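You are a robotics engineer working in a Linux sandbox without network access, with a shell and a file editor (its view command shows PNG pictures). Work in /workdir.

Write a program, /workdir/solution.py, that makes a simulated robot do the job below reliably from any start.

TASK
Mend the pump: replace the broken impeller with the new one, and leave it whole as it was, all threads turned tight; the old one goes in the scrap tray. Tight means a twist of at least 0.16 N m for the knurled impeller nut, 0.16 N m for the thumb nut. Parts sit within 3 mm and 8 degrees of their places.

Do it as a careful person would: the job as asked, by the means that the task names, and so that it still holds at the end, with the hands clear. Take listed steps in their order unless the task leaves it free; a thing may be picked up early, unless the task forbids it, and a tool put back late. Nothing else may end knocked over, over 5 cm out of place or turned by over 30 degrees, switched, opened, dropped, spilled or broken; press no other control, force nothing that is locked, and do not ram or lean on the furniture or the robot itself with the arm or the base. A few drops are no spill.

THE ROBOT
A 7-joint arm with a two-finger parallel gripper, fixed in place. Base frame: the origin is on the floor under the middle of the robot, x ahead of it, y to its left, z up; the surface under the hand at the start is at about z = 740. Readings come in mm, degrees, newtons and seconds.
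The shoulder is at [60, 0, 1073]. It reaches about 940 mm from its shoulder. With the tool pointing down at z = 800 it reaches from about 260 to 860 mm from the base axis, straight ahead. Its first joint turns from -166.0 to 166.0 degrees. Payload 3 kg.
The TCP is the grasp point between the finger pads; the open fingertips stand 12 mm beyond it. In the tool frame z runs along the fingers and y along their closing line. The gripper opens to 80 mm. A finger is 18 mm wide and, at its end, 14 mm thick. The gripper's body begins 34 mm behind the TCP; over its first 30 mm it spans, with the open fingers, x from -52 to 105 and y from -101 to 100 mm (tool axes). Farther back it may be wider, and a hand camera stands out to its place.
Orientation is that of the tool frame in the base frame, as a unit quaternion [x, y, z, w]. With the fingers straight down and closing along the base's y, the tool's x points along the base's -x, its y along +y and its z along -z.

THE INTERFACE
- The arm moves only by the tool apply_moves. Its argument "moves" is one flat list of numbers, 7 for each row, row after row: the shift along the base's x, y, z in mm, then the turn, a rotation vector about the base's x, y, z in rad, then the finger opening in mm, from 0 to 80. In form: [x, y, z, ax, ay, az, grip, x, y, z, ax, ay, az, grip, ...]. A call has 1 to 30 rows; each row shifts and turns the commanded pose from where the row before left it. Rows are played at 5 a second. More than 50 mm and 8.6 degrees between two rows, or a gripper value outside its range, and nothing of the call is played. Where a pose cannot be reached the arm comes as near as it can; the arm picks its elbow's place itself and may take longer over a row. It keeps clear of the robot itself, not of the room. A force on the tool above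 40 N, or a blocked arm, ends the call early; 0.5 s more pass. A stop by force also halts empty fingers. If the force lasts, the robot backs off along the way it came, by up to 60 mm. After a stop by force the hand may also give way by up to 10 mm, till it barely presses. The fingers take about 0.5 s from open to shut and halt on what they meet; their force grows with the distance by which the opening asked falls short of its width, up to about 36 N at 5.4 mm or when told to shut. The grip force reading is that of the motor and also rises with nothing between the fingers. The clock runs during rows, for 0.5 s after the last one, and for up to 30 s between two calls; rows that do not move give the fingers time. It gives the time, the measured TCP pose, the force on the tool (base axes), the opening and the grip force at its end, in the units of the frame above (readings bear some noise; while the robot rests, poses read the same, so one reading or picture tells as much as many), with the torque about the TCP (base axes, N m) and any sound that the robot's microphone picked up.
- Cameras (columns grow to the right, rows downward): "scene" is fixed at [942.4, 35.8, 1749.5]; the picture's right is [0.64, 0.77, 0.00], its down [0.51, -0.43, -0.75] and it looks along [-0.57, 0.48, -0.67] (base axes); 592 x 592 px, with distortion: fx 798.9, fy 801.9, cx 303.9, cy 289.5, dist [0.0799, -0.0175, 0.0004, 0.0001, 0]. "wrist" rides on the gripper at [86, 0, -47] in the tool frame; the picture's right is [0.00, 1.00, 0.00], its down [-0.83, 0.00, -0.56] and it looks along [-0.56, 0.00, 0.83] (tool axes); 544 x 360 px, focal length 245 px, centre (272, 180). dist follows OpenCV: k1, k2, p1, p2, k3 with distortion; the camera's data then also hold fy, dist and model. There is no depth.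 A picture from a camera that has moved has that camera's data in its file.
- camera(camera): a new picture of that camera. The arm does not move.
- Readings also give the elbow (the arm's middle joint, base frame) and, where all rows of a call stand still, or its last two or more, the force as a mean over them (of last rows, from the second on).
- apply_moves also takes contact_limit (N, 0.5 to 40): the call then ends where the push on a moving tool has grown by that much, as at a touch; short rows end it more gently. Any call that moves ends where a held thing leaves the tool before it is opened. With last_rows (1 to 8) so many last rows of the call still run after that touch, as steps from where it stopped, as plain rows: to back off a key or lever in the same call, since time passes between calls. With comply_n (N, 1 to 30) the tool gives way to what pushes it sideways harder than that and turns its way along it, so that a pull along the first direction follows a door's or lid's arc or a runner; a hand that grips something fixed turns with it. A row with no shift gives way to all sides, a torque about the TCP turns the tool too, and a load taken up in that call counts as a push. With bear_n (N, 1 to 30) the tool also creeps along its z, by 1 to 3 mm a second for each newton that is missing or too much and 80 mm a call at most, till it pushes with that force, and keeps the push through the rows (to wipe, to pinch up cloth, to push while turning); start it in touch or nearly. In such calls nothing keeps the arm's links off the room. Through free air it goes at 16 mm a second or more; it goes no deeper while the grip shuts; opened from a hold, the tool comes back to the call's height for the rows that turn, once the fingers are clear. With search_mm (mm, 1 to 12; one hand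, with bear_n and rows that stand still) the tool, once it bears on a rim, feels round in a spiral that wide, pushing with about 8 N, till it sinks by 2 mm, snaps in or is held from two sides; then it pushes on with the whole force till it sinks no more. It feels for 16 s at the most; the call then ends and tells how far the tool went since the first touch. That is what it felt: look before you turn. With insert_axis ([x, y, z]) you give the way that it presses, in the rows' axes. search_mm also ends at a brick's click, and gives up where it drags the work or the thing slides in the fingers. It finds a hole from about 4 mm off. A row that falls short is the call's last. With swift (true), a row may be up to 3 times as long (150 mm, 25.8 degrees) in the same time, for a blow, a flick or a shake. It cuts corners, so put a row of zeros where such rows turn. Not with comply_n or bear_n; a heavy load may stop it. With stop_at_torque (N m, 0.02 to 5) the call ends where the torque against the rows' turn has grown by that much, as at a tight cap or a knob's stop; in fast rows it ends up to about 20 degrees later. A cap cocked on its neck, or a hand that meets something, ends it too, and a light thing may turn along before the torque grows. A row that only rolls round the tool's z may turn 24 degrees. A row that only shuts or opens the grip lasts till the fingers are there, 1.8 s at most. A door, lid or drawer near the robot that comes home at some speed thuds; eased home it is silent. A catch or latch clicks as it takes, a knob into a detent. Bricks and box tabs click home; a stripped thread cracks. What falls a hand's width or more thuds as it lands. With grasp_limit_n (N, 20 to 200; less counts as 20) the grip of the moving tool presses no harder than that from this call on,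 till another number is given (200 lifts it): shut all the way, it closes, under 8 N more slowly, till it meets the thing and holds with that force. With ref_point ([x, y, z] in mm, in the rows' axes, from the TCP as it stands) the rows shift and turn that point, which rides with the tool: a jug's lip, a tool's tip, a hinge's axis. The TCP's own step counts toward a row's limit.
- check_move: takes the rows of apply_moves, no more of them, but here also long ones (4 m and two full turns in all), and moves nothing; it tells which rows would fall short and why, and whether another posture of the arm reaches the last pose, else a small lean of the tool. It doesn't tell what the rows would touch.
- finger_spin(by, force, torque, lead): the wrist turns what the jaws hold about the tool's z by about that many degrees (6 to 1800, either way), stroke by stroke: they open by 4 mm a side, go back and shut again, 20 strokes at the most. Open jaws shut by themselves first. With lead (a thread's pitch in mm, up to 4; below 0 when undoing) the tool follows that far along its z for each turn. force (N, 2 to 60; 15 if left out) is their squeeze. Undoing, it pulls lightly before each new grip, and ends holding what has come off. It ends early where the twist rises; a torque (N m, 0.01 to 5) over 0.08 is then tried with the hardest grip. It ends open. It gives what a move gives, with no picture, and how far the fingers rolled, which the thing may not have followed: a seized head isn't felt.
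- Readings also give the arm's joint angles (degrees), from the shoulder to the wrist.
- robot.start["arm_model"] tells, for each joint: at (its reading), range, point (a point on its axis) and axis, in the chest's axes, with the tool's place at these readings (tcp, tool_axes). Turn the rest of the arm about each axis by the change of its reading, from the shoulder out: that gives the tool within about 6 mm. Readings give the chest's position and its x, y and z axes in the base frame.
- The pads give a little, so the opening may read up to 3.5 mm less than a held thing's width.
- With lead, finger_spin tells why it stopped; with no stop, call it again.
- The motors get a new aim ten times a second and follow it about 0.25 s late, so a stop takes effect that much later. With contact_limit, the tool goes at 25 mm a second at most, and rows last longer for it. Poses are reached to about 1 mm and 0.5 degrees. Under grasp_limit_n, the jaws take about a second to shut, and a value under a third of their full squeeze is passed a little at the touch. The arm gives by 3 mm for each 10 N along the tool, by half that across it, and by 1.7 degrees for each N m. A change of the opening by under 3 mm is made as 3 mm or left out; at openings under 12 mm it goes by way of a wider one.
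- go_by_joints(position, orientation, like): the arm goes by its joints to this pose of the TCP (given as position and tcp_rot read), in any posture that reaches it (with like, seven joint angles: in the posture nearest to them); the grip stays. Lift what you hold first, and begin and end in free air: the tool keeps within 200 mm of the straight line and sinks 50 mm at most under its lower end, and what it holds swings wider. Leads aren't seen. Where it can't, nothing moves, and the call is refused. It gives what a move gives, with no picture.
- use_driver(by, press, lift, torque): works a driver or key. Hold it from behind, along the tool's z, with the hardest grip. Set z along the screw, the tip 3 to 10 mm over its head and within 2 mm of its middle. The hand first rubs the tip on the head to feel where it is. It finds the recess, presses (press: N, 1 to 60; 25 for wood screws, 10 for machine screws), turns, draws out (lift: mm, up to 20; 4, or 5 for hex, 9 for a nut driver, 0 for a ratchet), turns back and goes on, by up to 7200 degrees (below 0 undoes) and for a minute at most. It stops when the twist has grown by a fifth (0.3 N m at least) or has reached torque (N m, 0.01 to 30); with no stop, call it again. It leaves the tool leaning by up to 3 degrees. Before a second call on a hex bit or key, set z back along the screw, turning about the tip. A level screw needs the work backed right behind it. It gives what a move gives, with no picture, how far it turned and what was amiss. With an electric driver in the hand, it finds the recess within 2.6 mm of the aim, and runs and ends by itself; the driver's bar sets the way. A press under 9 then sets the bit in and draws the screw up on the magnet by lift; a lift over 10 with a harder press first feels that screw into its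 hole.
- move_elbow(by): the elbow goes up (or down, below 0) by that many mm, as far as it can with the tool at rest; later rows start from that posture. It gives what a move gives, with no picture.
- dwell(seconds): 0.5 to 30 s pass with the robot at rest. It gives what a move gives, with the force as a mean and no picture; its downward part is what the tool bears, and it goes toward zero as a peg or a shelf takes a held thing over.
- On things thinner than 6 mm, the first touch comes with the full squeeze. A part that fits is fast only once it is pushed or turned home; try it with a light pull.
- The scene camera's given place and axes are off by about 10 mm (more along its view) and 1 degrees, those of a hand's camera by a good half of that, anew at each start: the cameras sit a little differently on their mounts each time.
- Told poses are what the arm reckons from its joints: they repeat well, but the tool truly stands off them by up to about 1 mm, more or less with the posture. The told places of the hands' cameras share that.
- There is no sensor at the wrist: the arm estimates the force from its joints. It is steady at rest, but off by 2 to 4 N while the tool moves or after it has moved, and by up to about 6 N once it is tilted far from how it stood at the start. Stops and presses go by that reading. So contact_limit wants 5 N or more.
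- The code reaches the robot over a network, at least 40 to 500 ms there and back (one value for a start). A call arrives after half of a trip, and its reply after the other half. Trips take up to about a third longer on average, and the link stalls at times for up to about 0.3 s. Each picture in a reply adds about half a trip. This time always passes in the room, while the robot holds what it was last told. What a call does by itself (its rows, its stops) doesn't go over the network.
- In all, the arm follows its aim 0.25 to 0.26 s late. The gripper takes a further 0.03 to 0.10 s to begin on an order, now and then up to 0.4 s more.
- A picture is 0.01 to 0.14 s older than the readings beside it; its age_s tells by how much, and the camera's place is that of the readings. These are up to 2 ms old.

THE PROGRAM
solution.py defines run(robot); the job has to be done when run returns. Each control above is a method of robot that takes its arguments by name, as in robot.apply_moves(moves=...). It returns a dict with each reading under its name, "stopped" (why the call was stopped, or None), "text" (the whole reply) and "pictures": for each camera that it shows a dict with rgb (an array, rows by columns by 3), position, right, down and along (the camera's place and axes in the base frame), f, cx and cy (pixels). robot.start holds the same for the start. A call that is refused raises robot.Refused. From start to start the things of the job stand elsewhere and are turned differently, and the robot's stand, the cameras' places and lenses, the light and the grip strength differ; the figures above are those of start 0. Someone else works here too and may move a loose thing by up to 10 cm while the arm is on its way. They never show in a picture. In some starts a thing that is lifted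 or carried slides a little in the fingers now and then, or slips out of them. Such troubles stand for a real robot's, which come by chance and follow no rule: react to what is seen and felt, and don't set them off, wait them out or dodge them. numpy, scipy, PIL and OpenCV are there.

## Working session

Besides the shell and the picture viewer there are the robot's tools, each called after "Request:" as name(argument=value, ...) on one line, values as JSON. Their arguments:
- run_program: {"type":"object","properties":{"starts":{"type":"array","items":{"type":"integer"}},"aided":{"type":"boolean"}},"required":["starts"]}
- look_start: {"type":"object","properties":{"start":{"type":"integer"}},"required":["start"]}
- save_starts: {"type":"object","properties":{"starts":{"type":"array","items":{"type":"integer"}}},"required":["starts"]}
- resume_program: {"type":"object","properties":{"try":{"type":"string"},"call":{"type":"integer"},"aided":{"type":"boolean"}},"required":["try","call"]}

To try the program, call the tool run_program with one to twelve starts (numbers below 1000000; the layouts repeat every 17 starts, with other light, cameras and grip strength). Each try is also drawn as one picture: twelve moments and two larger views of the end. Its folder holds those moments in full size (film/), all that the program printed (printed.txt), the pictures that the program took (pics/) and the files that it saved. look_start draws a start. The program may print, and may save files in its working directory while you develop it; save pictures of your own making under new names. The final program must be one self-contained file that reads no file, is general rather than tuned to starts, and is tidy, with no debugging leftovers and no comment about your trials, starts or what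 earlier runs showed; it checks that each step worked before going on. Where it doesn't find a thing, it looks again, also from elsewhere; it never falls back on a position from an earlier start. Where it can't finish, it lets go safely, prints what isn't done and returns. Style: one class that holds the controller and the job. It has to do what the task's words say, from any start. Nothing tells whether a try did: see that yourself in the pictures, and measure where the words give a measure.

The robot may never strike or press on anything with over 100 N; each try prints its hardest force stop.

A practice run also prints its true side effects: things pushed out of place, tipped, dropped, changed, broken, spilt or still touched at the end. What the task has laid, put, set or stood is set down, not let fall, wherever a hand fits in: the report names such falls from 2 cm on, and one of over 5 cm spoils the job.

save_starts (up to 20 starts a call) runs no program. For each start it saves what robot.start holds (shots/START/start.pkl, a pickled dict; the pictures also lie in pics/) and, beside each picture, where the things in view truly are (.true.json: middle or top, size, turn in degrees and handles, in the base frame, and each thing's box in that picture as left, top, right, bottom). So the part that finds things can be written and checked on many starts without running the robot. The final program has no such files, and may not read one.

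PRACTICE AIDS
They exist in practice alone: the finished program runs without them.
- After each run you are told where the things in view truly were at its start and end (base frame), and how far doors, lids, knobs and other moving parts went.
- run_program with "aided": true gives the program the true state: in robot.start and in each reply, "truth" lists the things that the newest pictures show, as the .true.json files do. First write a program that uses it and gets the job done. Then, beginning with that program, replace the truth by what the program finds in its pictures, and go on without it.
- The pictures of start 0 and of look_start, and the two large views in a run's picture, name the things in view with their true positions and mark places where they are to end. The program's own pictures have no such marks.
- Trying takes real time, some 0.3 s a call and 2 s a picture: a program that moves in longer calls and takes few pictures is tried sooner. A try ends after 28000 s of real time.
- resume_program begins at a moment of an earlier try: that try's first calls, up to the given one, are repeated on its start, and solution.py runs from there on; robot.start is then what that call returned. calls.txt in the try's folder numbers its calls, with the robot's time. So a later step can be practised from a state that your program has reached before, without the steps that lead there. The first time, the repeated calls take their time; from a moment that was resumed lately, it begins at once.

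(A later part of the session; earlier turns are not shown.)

```bash
cd /workdir && ls && cat vis.py && cat t1.py
```

```text
base_dev.py
grid.py
mk.sh
pics
runs
shots
solution.py
start0
t1.py
t2.py
t3.py
tab.py
v
vis.py
zoom.py
import numpy as np, cv2
from types import SimpleNamespace as Record
from scipy.optimize import least_squares
from scipy.spatial.transform import Rotation

UP = np.array([0.0, 0.0, 1.0])
STUD_RADIUS = 54.0
STUD_ANGLES = np.radians([90, 210, 330])
STUDS = STUD_RADIUS * np.c_[np.cos(STUD_ANGLES), np.sin(STUD_ANGLES), np.zeros(3)]

class Vis:
    mount = np.zeros(6)

    @staticmethod
    def outline(rings):
        rows = []
        for kind, radius, z, count in rings:
            for centre in (STUDS if kind == 'holes' else np.zeros((1, 3))):
                angle = (np.arange(count) + 0.5) * 2 * np.pi / count
                facing = np.radians(60) * np.round(angle / np.radians(60)) if kind == 'hex' else angle
                reach = radius / np.cos(angle - facing)
                rows.append(np.c_[centre[0] + reach * np.cos(angle), centre[1] + reach * np.sin(angle), np.full(count, z),
                                  np.cos(facing), np.sin(facing), np.zeros(count),
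                                  np.tile([-1 if kind in ('foot', 'under') else 1, kind in ('rim', 'foot'),
                                           kind in ('bore', 'under', 'holes', 'hex'), kind in ('holes', 'hex')], (count, 1))])
        return np.vstack(rows)

    def view_of(self, pic):
        rgb = np.asarray(pic['rgb'], np.uint8)
        view = Record(rgb=rgb, told=(np.array(pic['position'], float), np.array([pic['right'], pic['down'], pic['along']], float)),
                      focal=np.array([pic['f'], pic.get('fy', pic['f'])]), middle=np.array([pic['cx'], pic['cy']]),
                      log=cv2.GaussianBlur(np.log(rgb.astype(np.float32) + 20), (0, 0), 0.8),
                      hsv=cv2.cvtColor(cv2.GaussianBlur(rgb, (0, 0), 0.8).astype(np.float32) / 255, cv2.COLOR_RGB2HSV))
        return self.mounted(view, self.mount)

    @staticmethod
    def mounted(view, mount):
        origin, axes = view.told
        view.origin = origin + mount[:3] @ axes
        view.axes = Rotation.from_rotvec(mount[3:] / 100).as_matrix() @ axes
        return view

    @staticmethod
    def project(view, points):
        local = (points - view.origin) @ view.axes.T
        return local[..., :2] / np.maximum(local[..., 2:], 1.0) * view.focal + view.middle

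    @staticmethod
    def on_plane(view, pixels, z):
        flat = (np.asarray(pixels, float) - view.middle) / view.focal
        ray = flat @ view.axes[:2] + view.axes[2]
        return view.origin + ray * (z - view.origin[2]) / np.minimum(ray[..., 2:], -1e-3)

    @staticmethod
    def sample(image, pixels):
        flat = pixels.reshape(-1, 2).astype(np.float32)
        grid = np.resize(flat, (len(flat) // 1024 + 1, 1024, 2))
        values = cv2.remap(image, grid, None, cv2.INTER_LINEAR, borderMode=cv2.BORDER_REPLICATE)
        return values.reshape(-1, *image.shape[2:])[:len(flat)].reshape(*pixels.shape[:-1], *image.shape[2:])

    def edges(self, view, model, place, rot):
        turn = rot.as_matrix()
        points = np.asarray(place)[..., None, :] + model[:, :3] @ turn.T
        outward = model[:, 3:6] @ turn.T
        pixels = self.project(view, points)
        along = self.project(view, points + 0.1 * np.cross(turn[:, 2], outward)) - pixels
        sight = view.origin - points
        above = sight @ turn[:, 2]
        normal = along[..., ::-1] * [-1, 1] / (np.linalg.norm(along, axis=-1, keepdims=True) + 1e-9) * np.sign(above)[..., None]
        slant = 0.1 * np.linalg.norm(sight, axis=-1)
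        seen = (above * model[:, 6] > slant) | ((model[:, 7] > 0) & ((sight * outward).sum(-1) > slant))
        size = np.array(view.rgb.shape[1::-1])
        return pixels, normal, seen & (pixels > 2).all(-1) & (pixels < size - 3).all(-1)

    @staticmethod
    def contrast(step, dark):
        return np.where(dark > 0, step.mean(-1), np.sqrt((step ** 2).mean(-1)))

    def match(self, view, model, places, rot):
        pixels, normal, seen = self.edges(view, model, places, rot)
        across, along = (self.sample(view.log, pixels + way) - self.sample(view.log, pixels - way)
                         for way in (1.3 * normal, 1.3 * normal[..., ::-1] * [-1, 1]))
        strength = self.contrast(across, model[:, 8]) - np.sqrt((along ** 2).mean(-1))
        strength = np.maximum(strength, 0)
        return (strength / (strength + 0.08) * seen).sum(-1) / np.maximum(seen.sum(-1), 0.4 * len(model))

    def fit(self, view, model, pose_of, spread, reaches=(4, 2.5, 1.5, 1.5)):
        spread = np.asarray(spread, float); x = np.zeros(len(spread))
        for reach in reaches:
            pixels, normal, seen = self.edges(view, model, *pose_of(x))
            offsets = np.arange(-reach - 0.75, reach + 0.76, 0.25)
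            profile = self.sample(view.log, pixels[:, None] + offsets[:, None] * normal[:, None])
            linear = np.exp(profile)
            step = (linear[:, 4:] - linear[:, :-4]) / cv2.blur(linear.mean(-1), (len(offsets), 1)).mean(1)[:, None, None]
            strength = self.contrast(step, model[:, 8:9]); offsets = offsets[2:-2]
            peak = (strength[:, 1:-1] >= strength[:, :-2]) & (strength[:, 1:-1] >= strength[:, 2:])
            best = 1 + np.argmax(peak * strength[:, 1:-1] * np.exp(-0.5 * (offsets[1:-1] / reach) ** 2), 1)
            index = np.arange(len(model))
            a, b, c = (strength[index, best + k] for k in (-1, 0, 1))
            shift = offsets[best] + 0.25 * np.clip(0.5 * (a - c) / np.minimum(a - 2 * b + c, -1e-6), -1, 1)
            weight = seen * peak[index, best - 1] * np.clip(b / 0.08, 0, 1) * (b > 0.02)
            found = pixels + shift[:, None] * normal
            def miss(x):
                place, rot = pose_of(x)
                return ((self.project(view, place + rot.apply(model[:, :3])) - found) * normal).sum(1)
            for _ in range(3):
                error = miss(x)
                slope = np.array([miss(x + 0.01 * e) - error for e in np.eye(len(x))]).T / 0.01
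                w = weight / (1 + (error / (0.35 * reach)) ** 2) ** 2
                x = x - np.linalg.solve(slope.T * w @ slope + np.diag(spread ** -2), slope.T * w @ error + x / spread ** 2)
        error = miss(x)
        self.last = (error, weight, seen, pixels, found)
        return x, (weight * (np.abs(error) < 0.9)).sum() / max(seen.sum(), 0.4 * len(model))
import pickle,sys,time
from vis import *
V=Vis()
thumb=V.outline([('rim',12.2,14,32),('foot',12.2,0,32),('mark',5.0,14,24),('bore',3.0,14,12)])
I=Rotation.identity()
def spot(view,guess,R):
    g=np.arange(-R,R+.1,1.0); places=guess+np.stack(np.meshgrid(g,g,[0]),-1).reshape(-1,3)
    s=V.match(view,thumb,places,I); p=places[s.argmax()]
    x,q=V.fit(view,thumb,lambda x:(p+x,I),[3,3,3]); return p+x,q,s.max()
for st in sys.argv[1:]:
    D=[pickle.load(open(f'runs/019_start{st}/c{k}.pkl','rb')) for k in range(10)]
    T=pickle.load(open(f'shots/{st}/start.pkl','rb'))
    c=[t for t in D[0]['truth'] if t['name']=='strainer cage'][0]; P=np.array([*c['centre'][:2],838.]); yaw=c['yaw']
    V.mount=np.zeros(6); views=[V.view_of(d['pic']) for d in D]
    nuts=P+Rotation.from_euler('z',yaw,degrees=True).apply(STUDS); t0=time.time()
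    for R in (14,2):
        obs=[]
        for k,v in enumerate(views):
            for j in range(3):
                p,q,s=spot(v,nuts[j],R)
                if q>.55: obs.append((k,j,V.project(v,p+14*UP),q,s))
        def nuts_of(x): return P+x[6:9]+Rotation.from_euler('z',yaw+x[9],degrees=True).apply(STUDS)
        def res(x,use=range(10)):
            for v in views: V.mounted(v,x[:6])
            n=nuts_of(x)+14*UP
            return np.r_[np.concatenate([V.project(views[k],n[j])-u for k,j,u,*_ in obs if k in use]),x[:3]/20,x[3:6]/4]
        r=least_squares(res,np.zeros(10),loss='soft_l1',f_scale=.5); nuts=nuts_of(r.x); e=res(r.x)[:-6].reshape(-1,2)
    print(st,len(obs),np.round(r.x,2),'rms',np.round(np.sqrt((e**2).mean()),2),'q',np.round(np.percentile([o[3] for o in obs],[0,50]),2),round(time.time()-t0,1))
    print('    ',[round(float(np.sqrt((e[[o[0]==k for o in obs]]**2).mean())),1) for k in range(10)], np.round(least_squares(res,np.zeros(10),args=([0,1,3,4,5,8,9],)).x[6:],2),np.round(least_squares(res,np.zeros(10),args=([0,1,3,4,5,6,7],)).x[6:],2))
```

```bash
cd /workdir && cat base_dev.py mk.sh && cat solution.py | head -120 && ls runs | tail -50 && cat shots/0/pics/*scene*.true.json | head -150
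```

```text
import numpy as np, cv2, pickle
from scipy.spatial.transform import Rotation as Rot

def down(yaw):
    return Rot.from_euler('z', yaw, degrees=True) * Rot.from_quat([0, 1, 0, 0])

class Dev:
    def __init__(s, robot):
        s.r = robot; s.grip = 80.0; s.take(robot.start); s.sync()
        if robot.start.get('gripper_width', 80) < 79: s.grip = robot.start['gripper_width'] if robot.start['grasp_force'] < 5 else 0
    def sync(s):
        s.c = s.p.copy(); s.cR = s.R; s.cy = s.yaw()
    def take(s, rep, tag=None):
        s.rep = rep
        if 'position' in rep:
            s.p = np.array(rep['position'], float); s.R = Rot.from_quat(rep['tcp_rot']); s.j = rep['joint angles']
        if tag or 'left the' in (rep.get('stopped') or ''):
            z = s.R.apply([0,0,1])
            print(f"{tag} {rep.get('time_s'):.0f} {rep.get('position')} y{s.yaw():.1f} F{rep.get('force')} Tz{rep['ft_torque'][2]} w{rep.get('gripper_width')}", (rep.get("stopped") or "")[:40], rep.get('sound') or '')
        return rep
    def yaw(s):
        x = s.R.apply([1, 0, 0]); y = np.degrees(np.arctan2(-x[1], -x[0]))
        ref = np.degrees(np.arctan2(s.p[1], s.p[0] - 60)) - s.j[6]
        return y + 360 * round((ref - y) / 360)
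    def rows(s, rows, tag='rows', **kw):
        s.grip = rows[-1][6]
        rep = s.take(s.r.apply_moves(moves=[float(v) for r in rows for v in r], **kw), tag)
        if rep['stopped'] or 'bear_n' in kw or 'comply_n' in kw: s.sync()
        else:
            for r in rows:
                s.c = s.c + r[:3]; s.cR = Rot.from_rotvec(r[3:6]) * s.cR; s.cy += np.degrees(r[5])
            if np.linalg.norm(s.c - s.p) > 4 and np.linalg.norm(rep['force']) < 4: print('SHORT', rep['text'].split('chest axes')[1][50:]); s.sync()
            elif np.linalg.norm(rep['force']) < 4: s.c += 0.3 * (s.p - s.c)
        return rep
    def go(s, p=None, yaw=None, grip=None, step=40, tag=None, **kw):
        if grip is not None: s.grip = grip
        p = s.c if p is None else np.array(p, float)
        yaw = s.cy if yaw is None else yaw
        rv = (down(s.cy) * s.cR.inv()).as_rotvec() + [0, 0, np.radians(yaw - s.cy)]; d = p - s.c
        n = int(max(1, np.ceil(np.linalg.norm(d) / step), np.ceil(np.degrees(np.linalg.norm(rv)) / 8)))
        row = list(d / n) + list(rv / n) + [s.grip]
        while n:
            k = min(n, 30); n -= k
            s.rows([row] * k, tag, **kw)
            if s.rep['stopped']: break
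        return s.rep
    def jaws(s, g, **kw):
        return s.rows([[0, 0, 0, 0, 0, 0, g]], 'jaws', **kw)
    def look(s, name, cam='wrist'):
        rep = s.r.camera(camera=cam); pic = rep['pictures'][cam]; s.rep['truth'] = rep.get('truth', [])
        pickle.dump(dict(pic=pic, p=s.p, q=s.R.as_quat(), truth=rep.get('truth'), w=s.rep.get('gripper_width')), open(name + '.pkl', 'wb'))
        cv2.imwrite(name + '.png', pic['rgb'][..., ::-1])
        return rep
    def spin(s, **kw):
        rep = s.take(s.r.finger_spin(**kw), 'spin'); print(rep['text'].split('chest axes')[1]); s.grip = rep['gripper_width'] if rep['grasp_force'] < 5 else 0
        s.sync()
        return rep
    def truth(s, name=''):
        for t in s.rep.get('truth', []):
            if name in t['name']: print('   ', t['name'], t.get('centre'), t['yaw'], t.get('tilt'))
    def turn(s, deg, dz=0, grip=None, per=24):
        n = int(np.ceil(abs(deg) / per - 1e-6)); g = s.grip if grip is None else grip
        return [[0, 0, dz / n, 0, 0, np.radians(deg) / n * 0.999, g]] * n
    def unscrew(s, xy, z, op, first=9, lead=1.0):
        s.go([*xy, z + 45], 30, grip=op); s.go([*xy, z], 30, step=10)
        for i in range(18):
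            s.rows([[0,0,0,0,0,0,0]] + s.turn(192, lead * 192/360, 0), 'fwd')
            if i >= first:
                z0 = s.p[2]
                s.rows([[0,0,3.5,0,0,0,0],[0,0,0,0,0,0,0]], 'pull')
                if s.p[2] - z0 > 1.7: break
                s.rows([[0,0,-3.5,0,0,0,0]], None)
            s.rows([[0,0,0,0,0,0,op]] + s.turn(-192, 0, op), 'back')
        s.go(s.c + [0,0,25], step=5)
    def park(s, xy, z0, yaw=90, op=40):
        s.go([*s.c[:2], 920]); s.go([*xy, 920], yaw); s.go([*xy, z0], yaw)
        s.go([*xy, z0 - 35], yaw, step=2, contact_limit=6)
        s.jaws(op); s.go([*xy, 900])
    def get(s, name):
        return [t for t in s.rep['truth'] if t['name'] == name]
    def fine(s, p, yaw=None):
        p = np.array(p, float); s.go(p, yaw, step=10)
        for i in range(3):
            e = p - s.p
            if np.abs(e).max() < 0.45: break
            s.rows([[*(0.7 * e), 0, 0, 0, s.grip]], None)
    def pick(s, name, dz, yaw, op, near=None):
        s.go([*s.c[:2], 900])
        ts = s.get(name); t = min(ts, key=lambda t: np.linalg.norm(np.array(t['centre'][:2]) - (near if near is not None else s.c[:2])))
        c = np.array(t['centre'], float); s.go([*c[:2], 900], yaw, grip=op); s.go(c + [0, 0, dz + 40]); s.look('p%d' % s.rep['time_s']); s.truth(name)
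        c = np.array(min(s.get(name), key=lambda t: np.linalg.norm(np.array(t['centre']) - c))['centre'], float)
        s.fine(c + [0, 0, dz]); s.jaws(0); s.look('g%d' % s.rep['time_s']); s.go([*c[:2], 900], step=25, tag='up')
        if s.rep['gripper_width'] < 5:
            print(s.rep['stopped']); s.jaws(op); s.go([*c[:2], 850]); s.look('x%d' % s.rep['time_s']); s.truth(name); s.pick(name, dz, yaw, op, c[:2])
    def held(s, name):
        s.look('h%d' % s.rep['time_s'])
        t = min(s.get(name), key=lambda t: np.linalg.norm(np.array(t['centre']) - s.p)); print('held', np.array(t['centre']) - s.p, t['yaw'], t['tilt'])
        return np.array(t['centre']) - s.p
    def screw(s, name, op, n):
        for i in range(n):
            s.rows([[0,0,0,0,0,0,0]] + s.turn(-192, -192/360, 0), 'fwd')
            if i in (1,):
                s.rows([[0,0,5,0,0,0,0],[0,0,0,0,0,0,0]], 'pull'); s.rows([[0,0,-5,0,0,0,0]], None)
            s.rows([[0,0,0,0,0,0,op]] + s.turn(192, 0, op), None)
            if i % 2 == 0 or i > n - 4:
                s.look('s%d' % s.rep['time_s']); t = min(s.get(name), key=lambda t: np.linalg.norm(np.array(t['centre']) - s.p)); print('    ', t['centre'], t['yaw'], t['tilt'])
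#!/bin/bash
cat /workdir/base_dev.py - > /workdir/solution.py
import numpy as np, cv2, pickle
from scipy.spatial.transform import Rotation as Rot

def down(yaw):
    return Rot.from_euler('z', yaw, degrees=True) * Rot.from_quat([0, 1, 0, 0])

class Dev:
    def __init__(s, robot):
        s.r = robot; s.grip = 80.0; s.take(robot.start); s.sync()
        if robot.start.get('gripper_width', 80) < 79: s.grip = robot.start['gripper_width'] if robot.start['grasp_force'] < 5 else 0
    def sync(s):
        s.c = s.p.copy(); s.cR = s.R; s.cy = s.yaw()
    def take(s, rep, tag=None):
        s.rep = rep
        if 'position' in rep:
            s.p = np.array(rep['position'], float); s.R = Rot.from_quat(rep['tcp_rot']); s.j = rep['joint angles']
        if tag or 'left the' in (rep.get('stopped') or ''):
            z = s.R.apply([0,0,1])
            print(f"{tag} {rep.get('time_s'):.0f} {rep.get('position')} y{s.yaw():.1f} F{rep.get('force')} Tz{rep['ft_torque'][2]} w{rep.get('gripper_width')}", (rep.get("stopped") or "")[:40], rep.get('sound') or '')
        return rep
    def yaw(s):
        x = s.R.apply([1, 0, 0]); y = np.degrees(np.arctan2(-x[1], -x[0]))
        ref = np.degrees(np.arctan2(s.p[1], s.p[0] - 60)) - s.j[6]
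        return y + 360 * round((ref - y) / 360)
    def rows(s, rows, tag='rows', **kw):
        s.grip = rows[-1][6]
        rep = s.take(s.r.apply_moves(moves=[float(v) for r in rows for v in r], **kw), tag)
        if rep['stopped'] or 'bear_n' in kw or 'comply_n' in kw: s.sync()
        else:
            for r in rows:
                s.c = s.c + r[:3]; s.cR = Rot.from_rotvec(r[3:6]) * s.cR; s.cy += np.degrees(r[5])
            if np.linalg.norm(s.c - s.p) > 4 and np.linalg.norm(rep['force']) < 4: print('SHORT', rep['text'].split('chest axes')[1][50:]); s.sync()
            elif np.linalg.norm(rep['force']) < 4: s.c += 0.3 * (s.p - s.c)
        return rep
    def go(s, p=None, yaw=None, grip=None, step=40, tag=None, **kw):
        if grip is not None: s.grip = grip
        p = s.c if p is None else np.array(p, float)
        yaw = s.cy if yaw is None else yaw
        rv = (down(s.cy) * s.cR.inv()).as_rotvec() + [0, 0, np.radians(yaw - s.cy)]; d = p - s.c
        n = int(max(1, np.ceil(np.linalg.norm(d) / step), np.ceil(np.degrees(np.linalg.norm(rv)) / 8)))
        row = list(d / n) + list(rv / n) + [s.grip]
        while n:
            k = min(n, 30); n -= k
            s.rows([row] * k, tag, **kw)
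            if s.rep['stopped']: break
        return s.rep
    def jaws(s, g, **kw):
        return s.rows([[0, 0, 0, 0, 0, 0, g]], 'jaws', **kw)
    def look(s, name, cam='wrist'):
        rep = s.r.camera(camera=cam); pic = rep['pictures'][cam]; s.rep['truth'] = rep.get('truth', [])
        pickle.dump(dict(pic=pic, p=s.p, q=s.R.as_quat(), truth=rep.get('truth'), w=s.rep.get('gripper_width')), open(name + '.pkl', 'wb'))
        cv2.imwrite(name + '.png', pic['rgb'][..., ::-1])
        return rep
    def spin(s, **kw):
        rep = s.take(s.r.finger_spin(**kw), 'spin'); print(rep['text'].split('chest axes')[1]); s.grip = rep['gripper_width'] if rep['grasp_force'] < 5 else 0
        s.sync()
        return rep
    def truth(s, name=''):
        for t in s.rep.get('truth', []):
            if name in t['name']: print('   ', t['name'], t.get('centre'), t['yaw'], t.get('tilt'))
    def turn(s, deg, dz=0, grip=None, per=24):
        n = int(np.ceil(abs(deg) / per - 1e-6)); g = s.grip if grip is None else grip
        return [[0, 0, dz / n, 0, 0, np.radians(deg) / n * 0.999, g]] * n
    def unscrew(s, xy, z, op, first=9, lead=1.0):
        s.go([*xy, z + 45], 30, grip=op); s.go([*xy, z], 30, step=10)
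        for i in range(18):
            s.rows([[0,0,0,0,0,0,0]] + s.turn(192, lead * 192/360, 0), 'fwd')
            if i >= first:
                z0 = s.p[2]
                s.rows([[0,0,3.5,0,0,0,0],[0,0,0,0,0,0,0]], 'pull')
                if s.p[2] - z0 > 1.7: break
                s.rows([[0,0,-3.5,0,0,0,0]], None)
            s.rows([[0,0,0,0,0,0,op]] + s.turn(-192, 0, op), 'back')
        s.go(s.c + [0,0,25], step=5)
    def park(s, xy, z0, yaw=90, op=40):
        s.go([*s.c[:2], 920]); s.go([*xy, 920], yaw); s.go([*xy, z0], yaw)
        s.go([*xy, z0 - 35], yaw, step=2, contact_limit=6)
        s.jaws(op); s.go([*xy, 900])
    def get(s, name):
        return [t for t in s.rep['truth'] if t['name'] == name]
    def fine(s, p, yaw=None):
        p = np.array(p, float); s.go(p, yaw, step=10)
        for i in range(3):
            e = p - s.p
            if np.abs(e).max() < 0.45: break
            s.rows([[*(0.7 * e), 0, 0, 0, s.grip]], None)
    def pick(s, name, dz, yaw, op, near=None):
        s.go([*s.c[:2], 900])
        ts = s.get(name); t = min(ts, key=lambda t: np.linalg.norm(np.array(t['centre'][:2]) - (near if near is not None else s.c[:2])))
        c = np.array(t['centre'], float); s.go([*c[:2], 900], yaw, grip=op); s.go(c + [0, 0, dz + 40]); s.look('p%d' % s.rep['time_s']); s.truth(name)
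        c = np.array(min(s.get(name), key=lambda t: np.linalg.norm(np.array(t['centre']) - c))['centre'], float)
        s.fine(c + [0, 0, dz]); s.jaws(0); s.look('g%d' % s.rep['time_s']); s.go([*c[:2], 900], step=25, tag='up')
        if s.rep['gripper_width'] < 5:
            print(s.rep['stopped']); s.jaws(op); s.go([*c[:2], 850]); s.look('x%d' % s.rep['time_s']); s.truth(name); s.pick(name, dz, yaw, op, c[:2])
    def held(s, name):
        s.look('h%d' % s.rep['time_s'])
        t = min(s.get(name), key=lambda t: np.linalg.norm(np.array(t['centre']) - s.p)); print('held', np.array(t['centre']) - s.p, t['yaw'], t['tilt'])
        return np.array(t['centre']) - s.p
    def screw(s, name, op, n):
        for i in range(n):
            s.rows([[0,0,0,0,0,0,0]] + s.turn(-192, -192/360, 0), 'fwd')
            if i in (1,):
                s.rows([[0,0,5,0,0,0,0],[0,0,0,0,0,0,0]], 'pull'); s.rows([[0,0,-5,0,0,0,0]], None)
            s.rows([[0,0,0,0,0,0,op]] + s.turn(192, 0, op), None)
            if i % 2 == 0 or i > n - 4:
                s.look('s%d' % s.rep['time_s']); t = min(s.get(name), key=lambda t: np.linalg.norm(np.array(t['centre']) - s.p)); print('    ', t['centre'], t['yaw'], t['tilt'])

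def run(robot):
    d = Dev(robot); m=robot.start['arm_model']; chest=np.array(robot.start['chest position'])
    def show(t, r): print(t, r['time_s'], r['position'], r['joint angles'], [r[k] for k in r if 'reach' in k])
    def fk(q):
        p=np.array(m['tcp'],float); R=Rot.from_matrix(np.array(m['tool_axes']).T)
        for i in range(6,-1,-1):
            a=np.array(m['axis'][i],float); T=Rot.from_rotvec(a/np.linalg.norm(a)*np.radians(q[i]-m['at'][i]))
            p=T.apply(p-m['point'][i])+m['point'][i]; R=T*R
        return p+chest,R
    def gbj(q):
        p,R=fk(q)
        try:
            r=d.take(robot.go_by_joints(position=[float(v) for v in p], orientation=list(R.as_quat()), like=[float(v) for v in q])); d.sync(); show('gbj', r); return True
002_start0
003_start0
004_start0
005_start0
006_start0
007_start0
008_start0
009_start0
010_start0
011_start0
012_start0
013_start0
014_start0
015_start0
016_start0
017_start0
018_start0
019_start0
019_start1
019_start10
019_start12
019_start13
019_start15
019_start16
019_start3
019_start5
019_start6
019_start7
019_start9
020_start5
021_start14
021_start2
021_start5
021_start9
022_start5
023_start5
024_start8
028_start5
028_start52
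028_start57
{"time_s": 0.0, "things": [{"name": "new impeller", "centre": [315.0, 517.0, 753.0], "size": [77.0, 78.0, 27.0], "yaw": 45.0, "tilt": 0, "foot_top_z": [740.0, 767.0], "box": [264, 400, 314, 443]}, {"name": "suction plate", "centre": [200.0, 665.0, 815.0], "size": [128.0, 128.0, 19.0], "yaw": 0.0, "tilt": 0, "foot_top_z": [806.0, 825.0], "box": [273, 290, 348, 339]}, {"name": "strainer cage", "centre": [200.0, 665.0, 831.0], "size": [128.0, 128.0, 43.0], "yaw": 0.0, "tilt": 0, "foot_top_z": [810.0, 853.0], "box": [273, 274, 349, 337]}, {"name": "thumb nut", "centre": [200.0, 719.0, 845.0], "size": [25.0, 25.0, 14.0], "yaw": 0.0, "tilt": 0, "foot_top_z": [838.0, 852.0], "box": [327, 274, 342, 289]}, {"name": "thumb nut", "centre": [153.0, 638.0, 845.0], "size": [25.0, 25.0, 14.0], "yaw": 0.0, "tilt": 0, "foot_top_z": [838.0, 852.0], "box": [273, 281, 288, 297]}, {"name": "thumb nut", "centre": [247.0, 638.0, 845.0], "size": [25.0, 25.0, 14.0], "yaw": 0.0, "tilt": 0, "foot_top_z": [838.0, 852.0], "box": [310, 309, 324, 326]}, {"name": "scrap", "top": [395.0, 687.0, 744.0], "size": [119.0, 119.0], "yaw": -63.0}]}
```

View /workdir/start0/pics/000_scene.png

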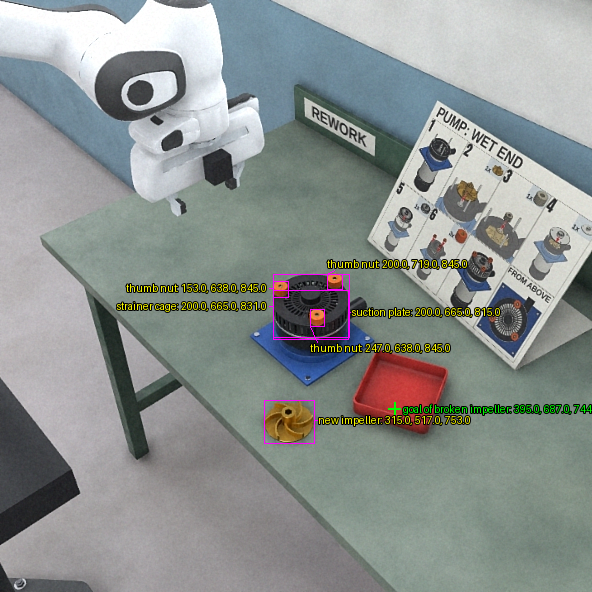

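View /workdir/start0/pics/000_wrist.png

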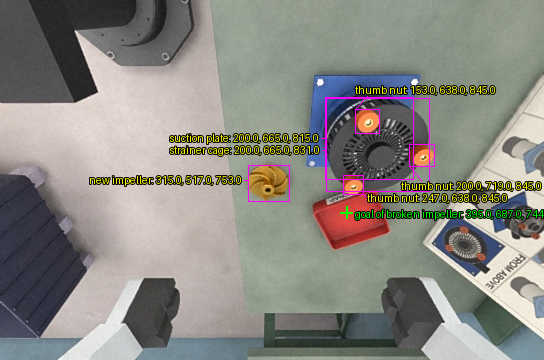

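```bash
cd /workdir && sed -n 120,200p solution.py; cat t2.py; cat t3.py; cat tab.py; cat zoom.py grid.py; ls v | head -100; ls runs/019_start0
```

```text
            r=d.take(robot.go_by_joints(position=[float(v) for v in p], orientation=list(R.as_quat()), like=[float(v) for v in q])); d.sync(); show('gbj', r); return True
        except robot.Refused as e: print('refused', np.round(q), np.round(p))
    az=80; goal=np.array([az,0,0,110,0,70,48.])
    if gbj(goal): return
    q0=np.array(d.j)
    q1=q0+[40,0,0,0,0,0,0]
    q2=np.array([q1[0],-20,q0[2],20,0,20,q0[6]])
    q3=np.array([az-20,-20,0,20,0,20,48])
    for q in (q1,q2,q3,goal):
        a=np.array(d.j); n=int(np.ceil(np.abs(q-a).max()/45))
        for k in range(1,n+1): gbj(a+(q-a)*k/n)
import pickle,sys,time,glob
from vis import *
V=Vis(); V.mount=np.array([-3.03,-3.71,3.29,0.12,-0.1,-0.01])
RZ=lambda a:Rotation.from_euler('z',a,degrees=True)
parts={
 'thumb nut':([('rim',12.2,14,32),('foot',12.2,0,32),('mark',5.0,14,24),('bore',3.0,14,12)],7),
 'knurled impeller nut':([('rim',11.2,14,32),('foot',11.2,0,32),('bore',4.2,14,24)],7),
 'suction plate':([('rim',64,4,96),('foot',64,0,96),('holes',3.5,4,16),('rim',21,19,40),('mark',17,19,40)],9.5),
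 'strainer cage':([('rim',64,28,96),('foot',64,0,96),('holes',3.5,28,16),('rim',17,43,40)],21.5),
 'new impeller':([('rim',38,3,64),('foot',38,0,64),('rim',11.5,27,32),('hex',5.2,27,36)],13.5)}
files=glob.glob('runs/0[01][0-9]_start0/*.pkl'); tiles=[]
for name,(rings,half) in parts.items():
    data=[]
    for f in files:
        d=pickle.load(open(f,'rb'))
        if d['pic']['rgb'].shape[0]!=360: continue
        for t in d['truth'] or []:
            if t['name']==name and t['tilt']==0 and abs(t['centre'][2]-740-half)<1.1:
                v=V.view_of(d['pic']); p=np.array([*t['centre'][:2],740.4]); u=V.project(v,p+half*UP)
                if 90<u[0]<450 and 60<u[1]<250 and np.linalg.norm(p-v.origin)<230: data.append([v,p,t['yaw']+(30 if 'new' in name else 0),f])
    data=data[:40]
    for it in range(3):
        m=V.outline(rings); ms=[V.outline([r]) for r in rings]; rid=np.concatenate([[i]*len(a) for i,a in enumerate(ms)]); acc=[]; Q=[]
        for D in data:
            v,p,y,f=D
            x,q=V.fit(v,m,lambda x:(p+[x[0],x[1],0],RZ(y+x[2])),[3,3,5]); D[1]=p+[x[0],x[1],0]; D[2]=y+x[2]; Q.append(q)
            acc.append(V.last)
        new=[]
        for i,r in enumerate(rings):
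            def res(x):
                mm=V.outline([(r[0],r[1]+x[0],r[2]+x[1],r[3])]); out=[]
                for (v,p,y,f),(e,w,s,px,found) in zip(data,acc):
                    u,n,_=V.edges(v,mm,p,RZ(y)); out.append(((u-found[rid==i])*n).sum(1)*w[rid==i])
                return np.r_[np.concatenate(out),x[1]*3]
            x=least_squares(res,[0,0],loss='cauchy',f_scale=.4).x; new.append((r[0],round(r[1]+x[0],2),round(r[2]+x[1],2),r[3]))
        rings=new
    print(name,len(data),rings,np.round(np.percentile(Q,[0,25,50,100]),2))
    for D in data[:3]:
        v,p,y,f=D; u,n,s=V.edges(v,m,p,RZ(y)); c=u.mean(0); h=np.abs(u-c).max()+8; k=200/h
        im=cv2.warpAffine(v.rgb[...,::-1].copy(),np.array([[k,0,200-k*c[0]],[0,k,200-k*c[1]]]),(400,400),flags=cv2.INTER_CUBIC)
        for a in u[s]: cv2.circle(im,tuple(np.round((a-c)*k+200).astype(int)),1,(255,0,255),-1)
        tiles.append(im)
while len(tiles)%5: tiles.append(tiles[0]*0)
cv2.imwrite('v/a.png',np.vstack([np.hstack(tiles[i:i+5]) for i in range(0,len(tiles),5)]))
import pickle,sys,time,glob
from vis import *
V=Vis(); V.mount=np.array([-3.03,-3.71,3.29,0.12,-0.1,-0.01])
tiles=[]
def ortho(f,c,z,h=140):
    v=V.view_of(pickle.load(open(f,'rb'))['pic']); g=np.linspace(-h,h,480)
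    X,Y=np.meshgrid(c[0]+g,c[1]-g); im=V.sample(v.rgb,V.project(v,np.dstack([X,Y,X*0+z])))[...,::-1].copy()
    for r in range(20,h,20): cv2.circle(im,(240,240),int(r*240/h),(0,255,255) if r%100 else (255,0,255),1)
    cv2.line(im,(0,240),(480,240),(0,255,255));cv2.line(im,(240,0),(240,480),(0,255,255)); tiles.append(im)
for z in (780,795):
    for f in ('c3','c2'): ortho(f'runs/019_start0/{f}.pkl',(200,665),z)
    ortho('runs/016_start0/h647.pkl',(200,665),z)
    ortho('runs/019_start0/t0.pkl',(395,687) if z==780 else (200,665),770 if z==780 else z,100 if z==780 else 140)
cv2.imwrite('v/a.png',np.vstack([np.hstack(tiles[i:i+4]) for i in range(0,len(tiles),4)]))
d=pickle.load(open('runs/019_start0/c3.pkl','rb')); print({k:v for k,v in d['pic'].items() if k!='rgb'})
for k in range(10):
    d=pickle.load(open(f'runs/019_start0/c{k}.pkl','rb')); R=Rotation.from_quat(d['q']); print(np.round(R.inv().apply(np.array(d['pic']['position'])-d['p']),2),np.round(R.inv().apply(d['pic']['along']),4),np.round(R.inv().apply(d['pic']['right']),4))
import json, numpy as np, pickle
for i in range(17):
    T=json.load(open(f'shots/{i}/pics/000_scene.true.json'))
    T=T if isinstance(T,list) else T.get('things',T)
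    g=lambda n:[t for t in T if t['name']==n]
    P=np.array(g('strainer cage')[0]['centre'][:2]); py=g('strainer cage')[0]['yaw']
    I=g('new impeller')[0]; Tr=(g('scrap tray') or g('scrap'))[0]; L=g('leaflet')
    Ic=np.array(I['centre'][:2]); Tc=np.array((Tr.get('centre') or Tr.get('top'))[:2])
    s=pickle.load(open(f'shots/{i}/start.pkl','rb'))
    sh=np.array([60,0])
    def ld(p):
        if not L: return None
        c=np.array(L[0]['centre'][:2]); a=np.radians(L[0]['yaw']); d=p-c
        u=d@[np.cos(a),np.sin(a)]; v=d@[-np.sin(a),np.cos(a)]
        return int(np.hypot(max(abs(u)-210,0),max(abs(v)-96.5,0)))
    print(i,'P',P,py,'r',int(np.linalg.norm(P-sh)),'| imp',Ic-P,int(np.linalg.norm(Ic-P)),'r',int(np.linalg.norm(Ic-sh)),'leaf',ld(Ic),'| tray',Tc-P,int(np.linalg.norm(Tc-P)),'r',int(np.linalg.norm(Tc-sh)),'leaf',ld(Tc),'| Pleaf',ld(P),'hand',np.round(s['position']).astype(int), round(s['joint angles'][6]))
print(s['arm_model'])
import sys,cv2,numpy as np
out=[]
for a in sys.argv[2:]:
    f,u,v,h=a.split(','); u,v,h=int(u),int(v),int(h); im=cv2.copyMakeBorder(cv2.imread(f),200,200,200,200,0)
    out.append(cv2.resize(im[v+200-h:v+200+h,u+200-h:u+200+h],(400,400),interpolation=cv2.INTER_CUBIC))
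while len(out)%4: out.append(np.zeros_like(out[0]))
cv2.imwrite(sys.argv[1],np.vstack([np.hstack(out[i:i+4]) for i in range(0,len(out),4)]))
import sys,cv2,numpy as np
out=sys.argv[1]; n=int(sys.argv[2]); sc=float(sys.argv[3])
L=[]
for f in sys.argv[4:]:
    im=cv2.imread(f); im=cv2.resize(im,None,fx=sc,fy=sc,interpolation=cv2.INTER_CUBIC)
    cv2.putText(im,'/'.join(f.split('/')[-3:])[-40:],(3,14),0,0.45,(0,255,255),1); L.append(im)
h=max(i.shape[0] for i in L);w=max(i.shape[1] for i in L)
L=[np.pad(i,((0,h-i.shape[0]),(0,w-i.shape[1]),(0,0))) for i in L]
while len(L)%n: L.append(np.zeros_like(L[0]))
cv2.imwrite(out,np.vstack([np.hstack(L[i:i+n]) for i in range(0,len(L),n)]))
a.png
b.png
s1.png
s2.png
w1.png
c0.pkl
c0.png
c1.pkl
c1.png
c2.pkl
c2.png
c3.pkl
c3.png
c4.pkl
c4.png
c5.pkl
c5.png
c6.pkl
c6.png
c7.pkl
c7.png
c8.pkl
c8.png
c9.pkl
c9.png
calls.txt
film
film.png
i0.pkl
i0.png
i1.pkl
i1.png
pics
printed.txt
solution.py
t0.pkl
t0.png
```

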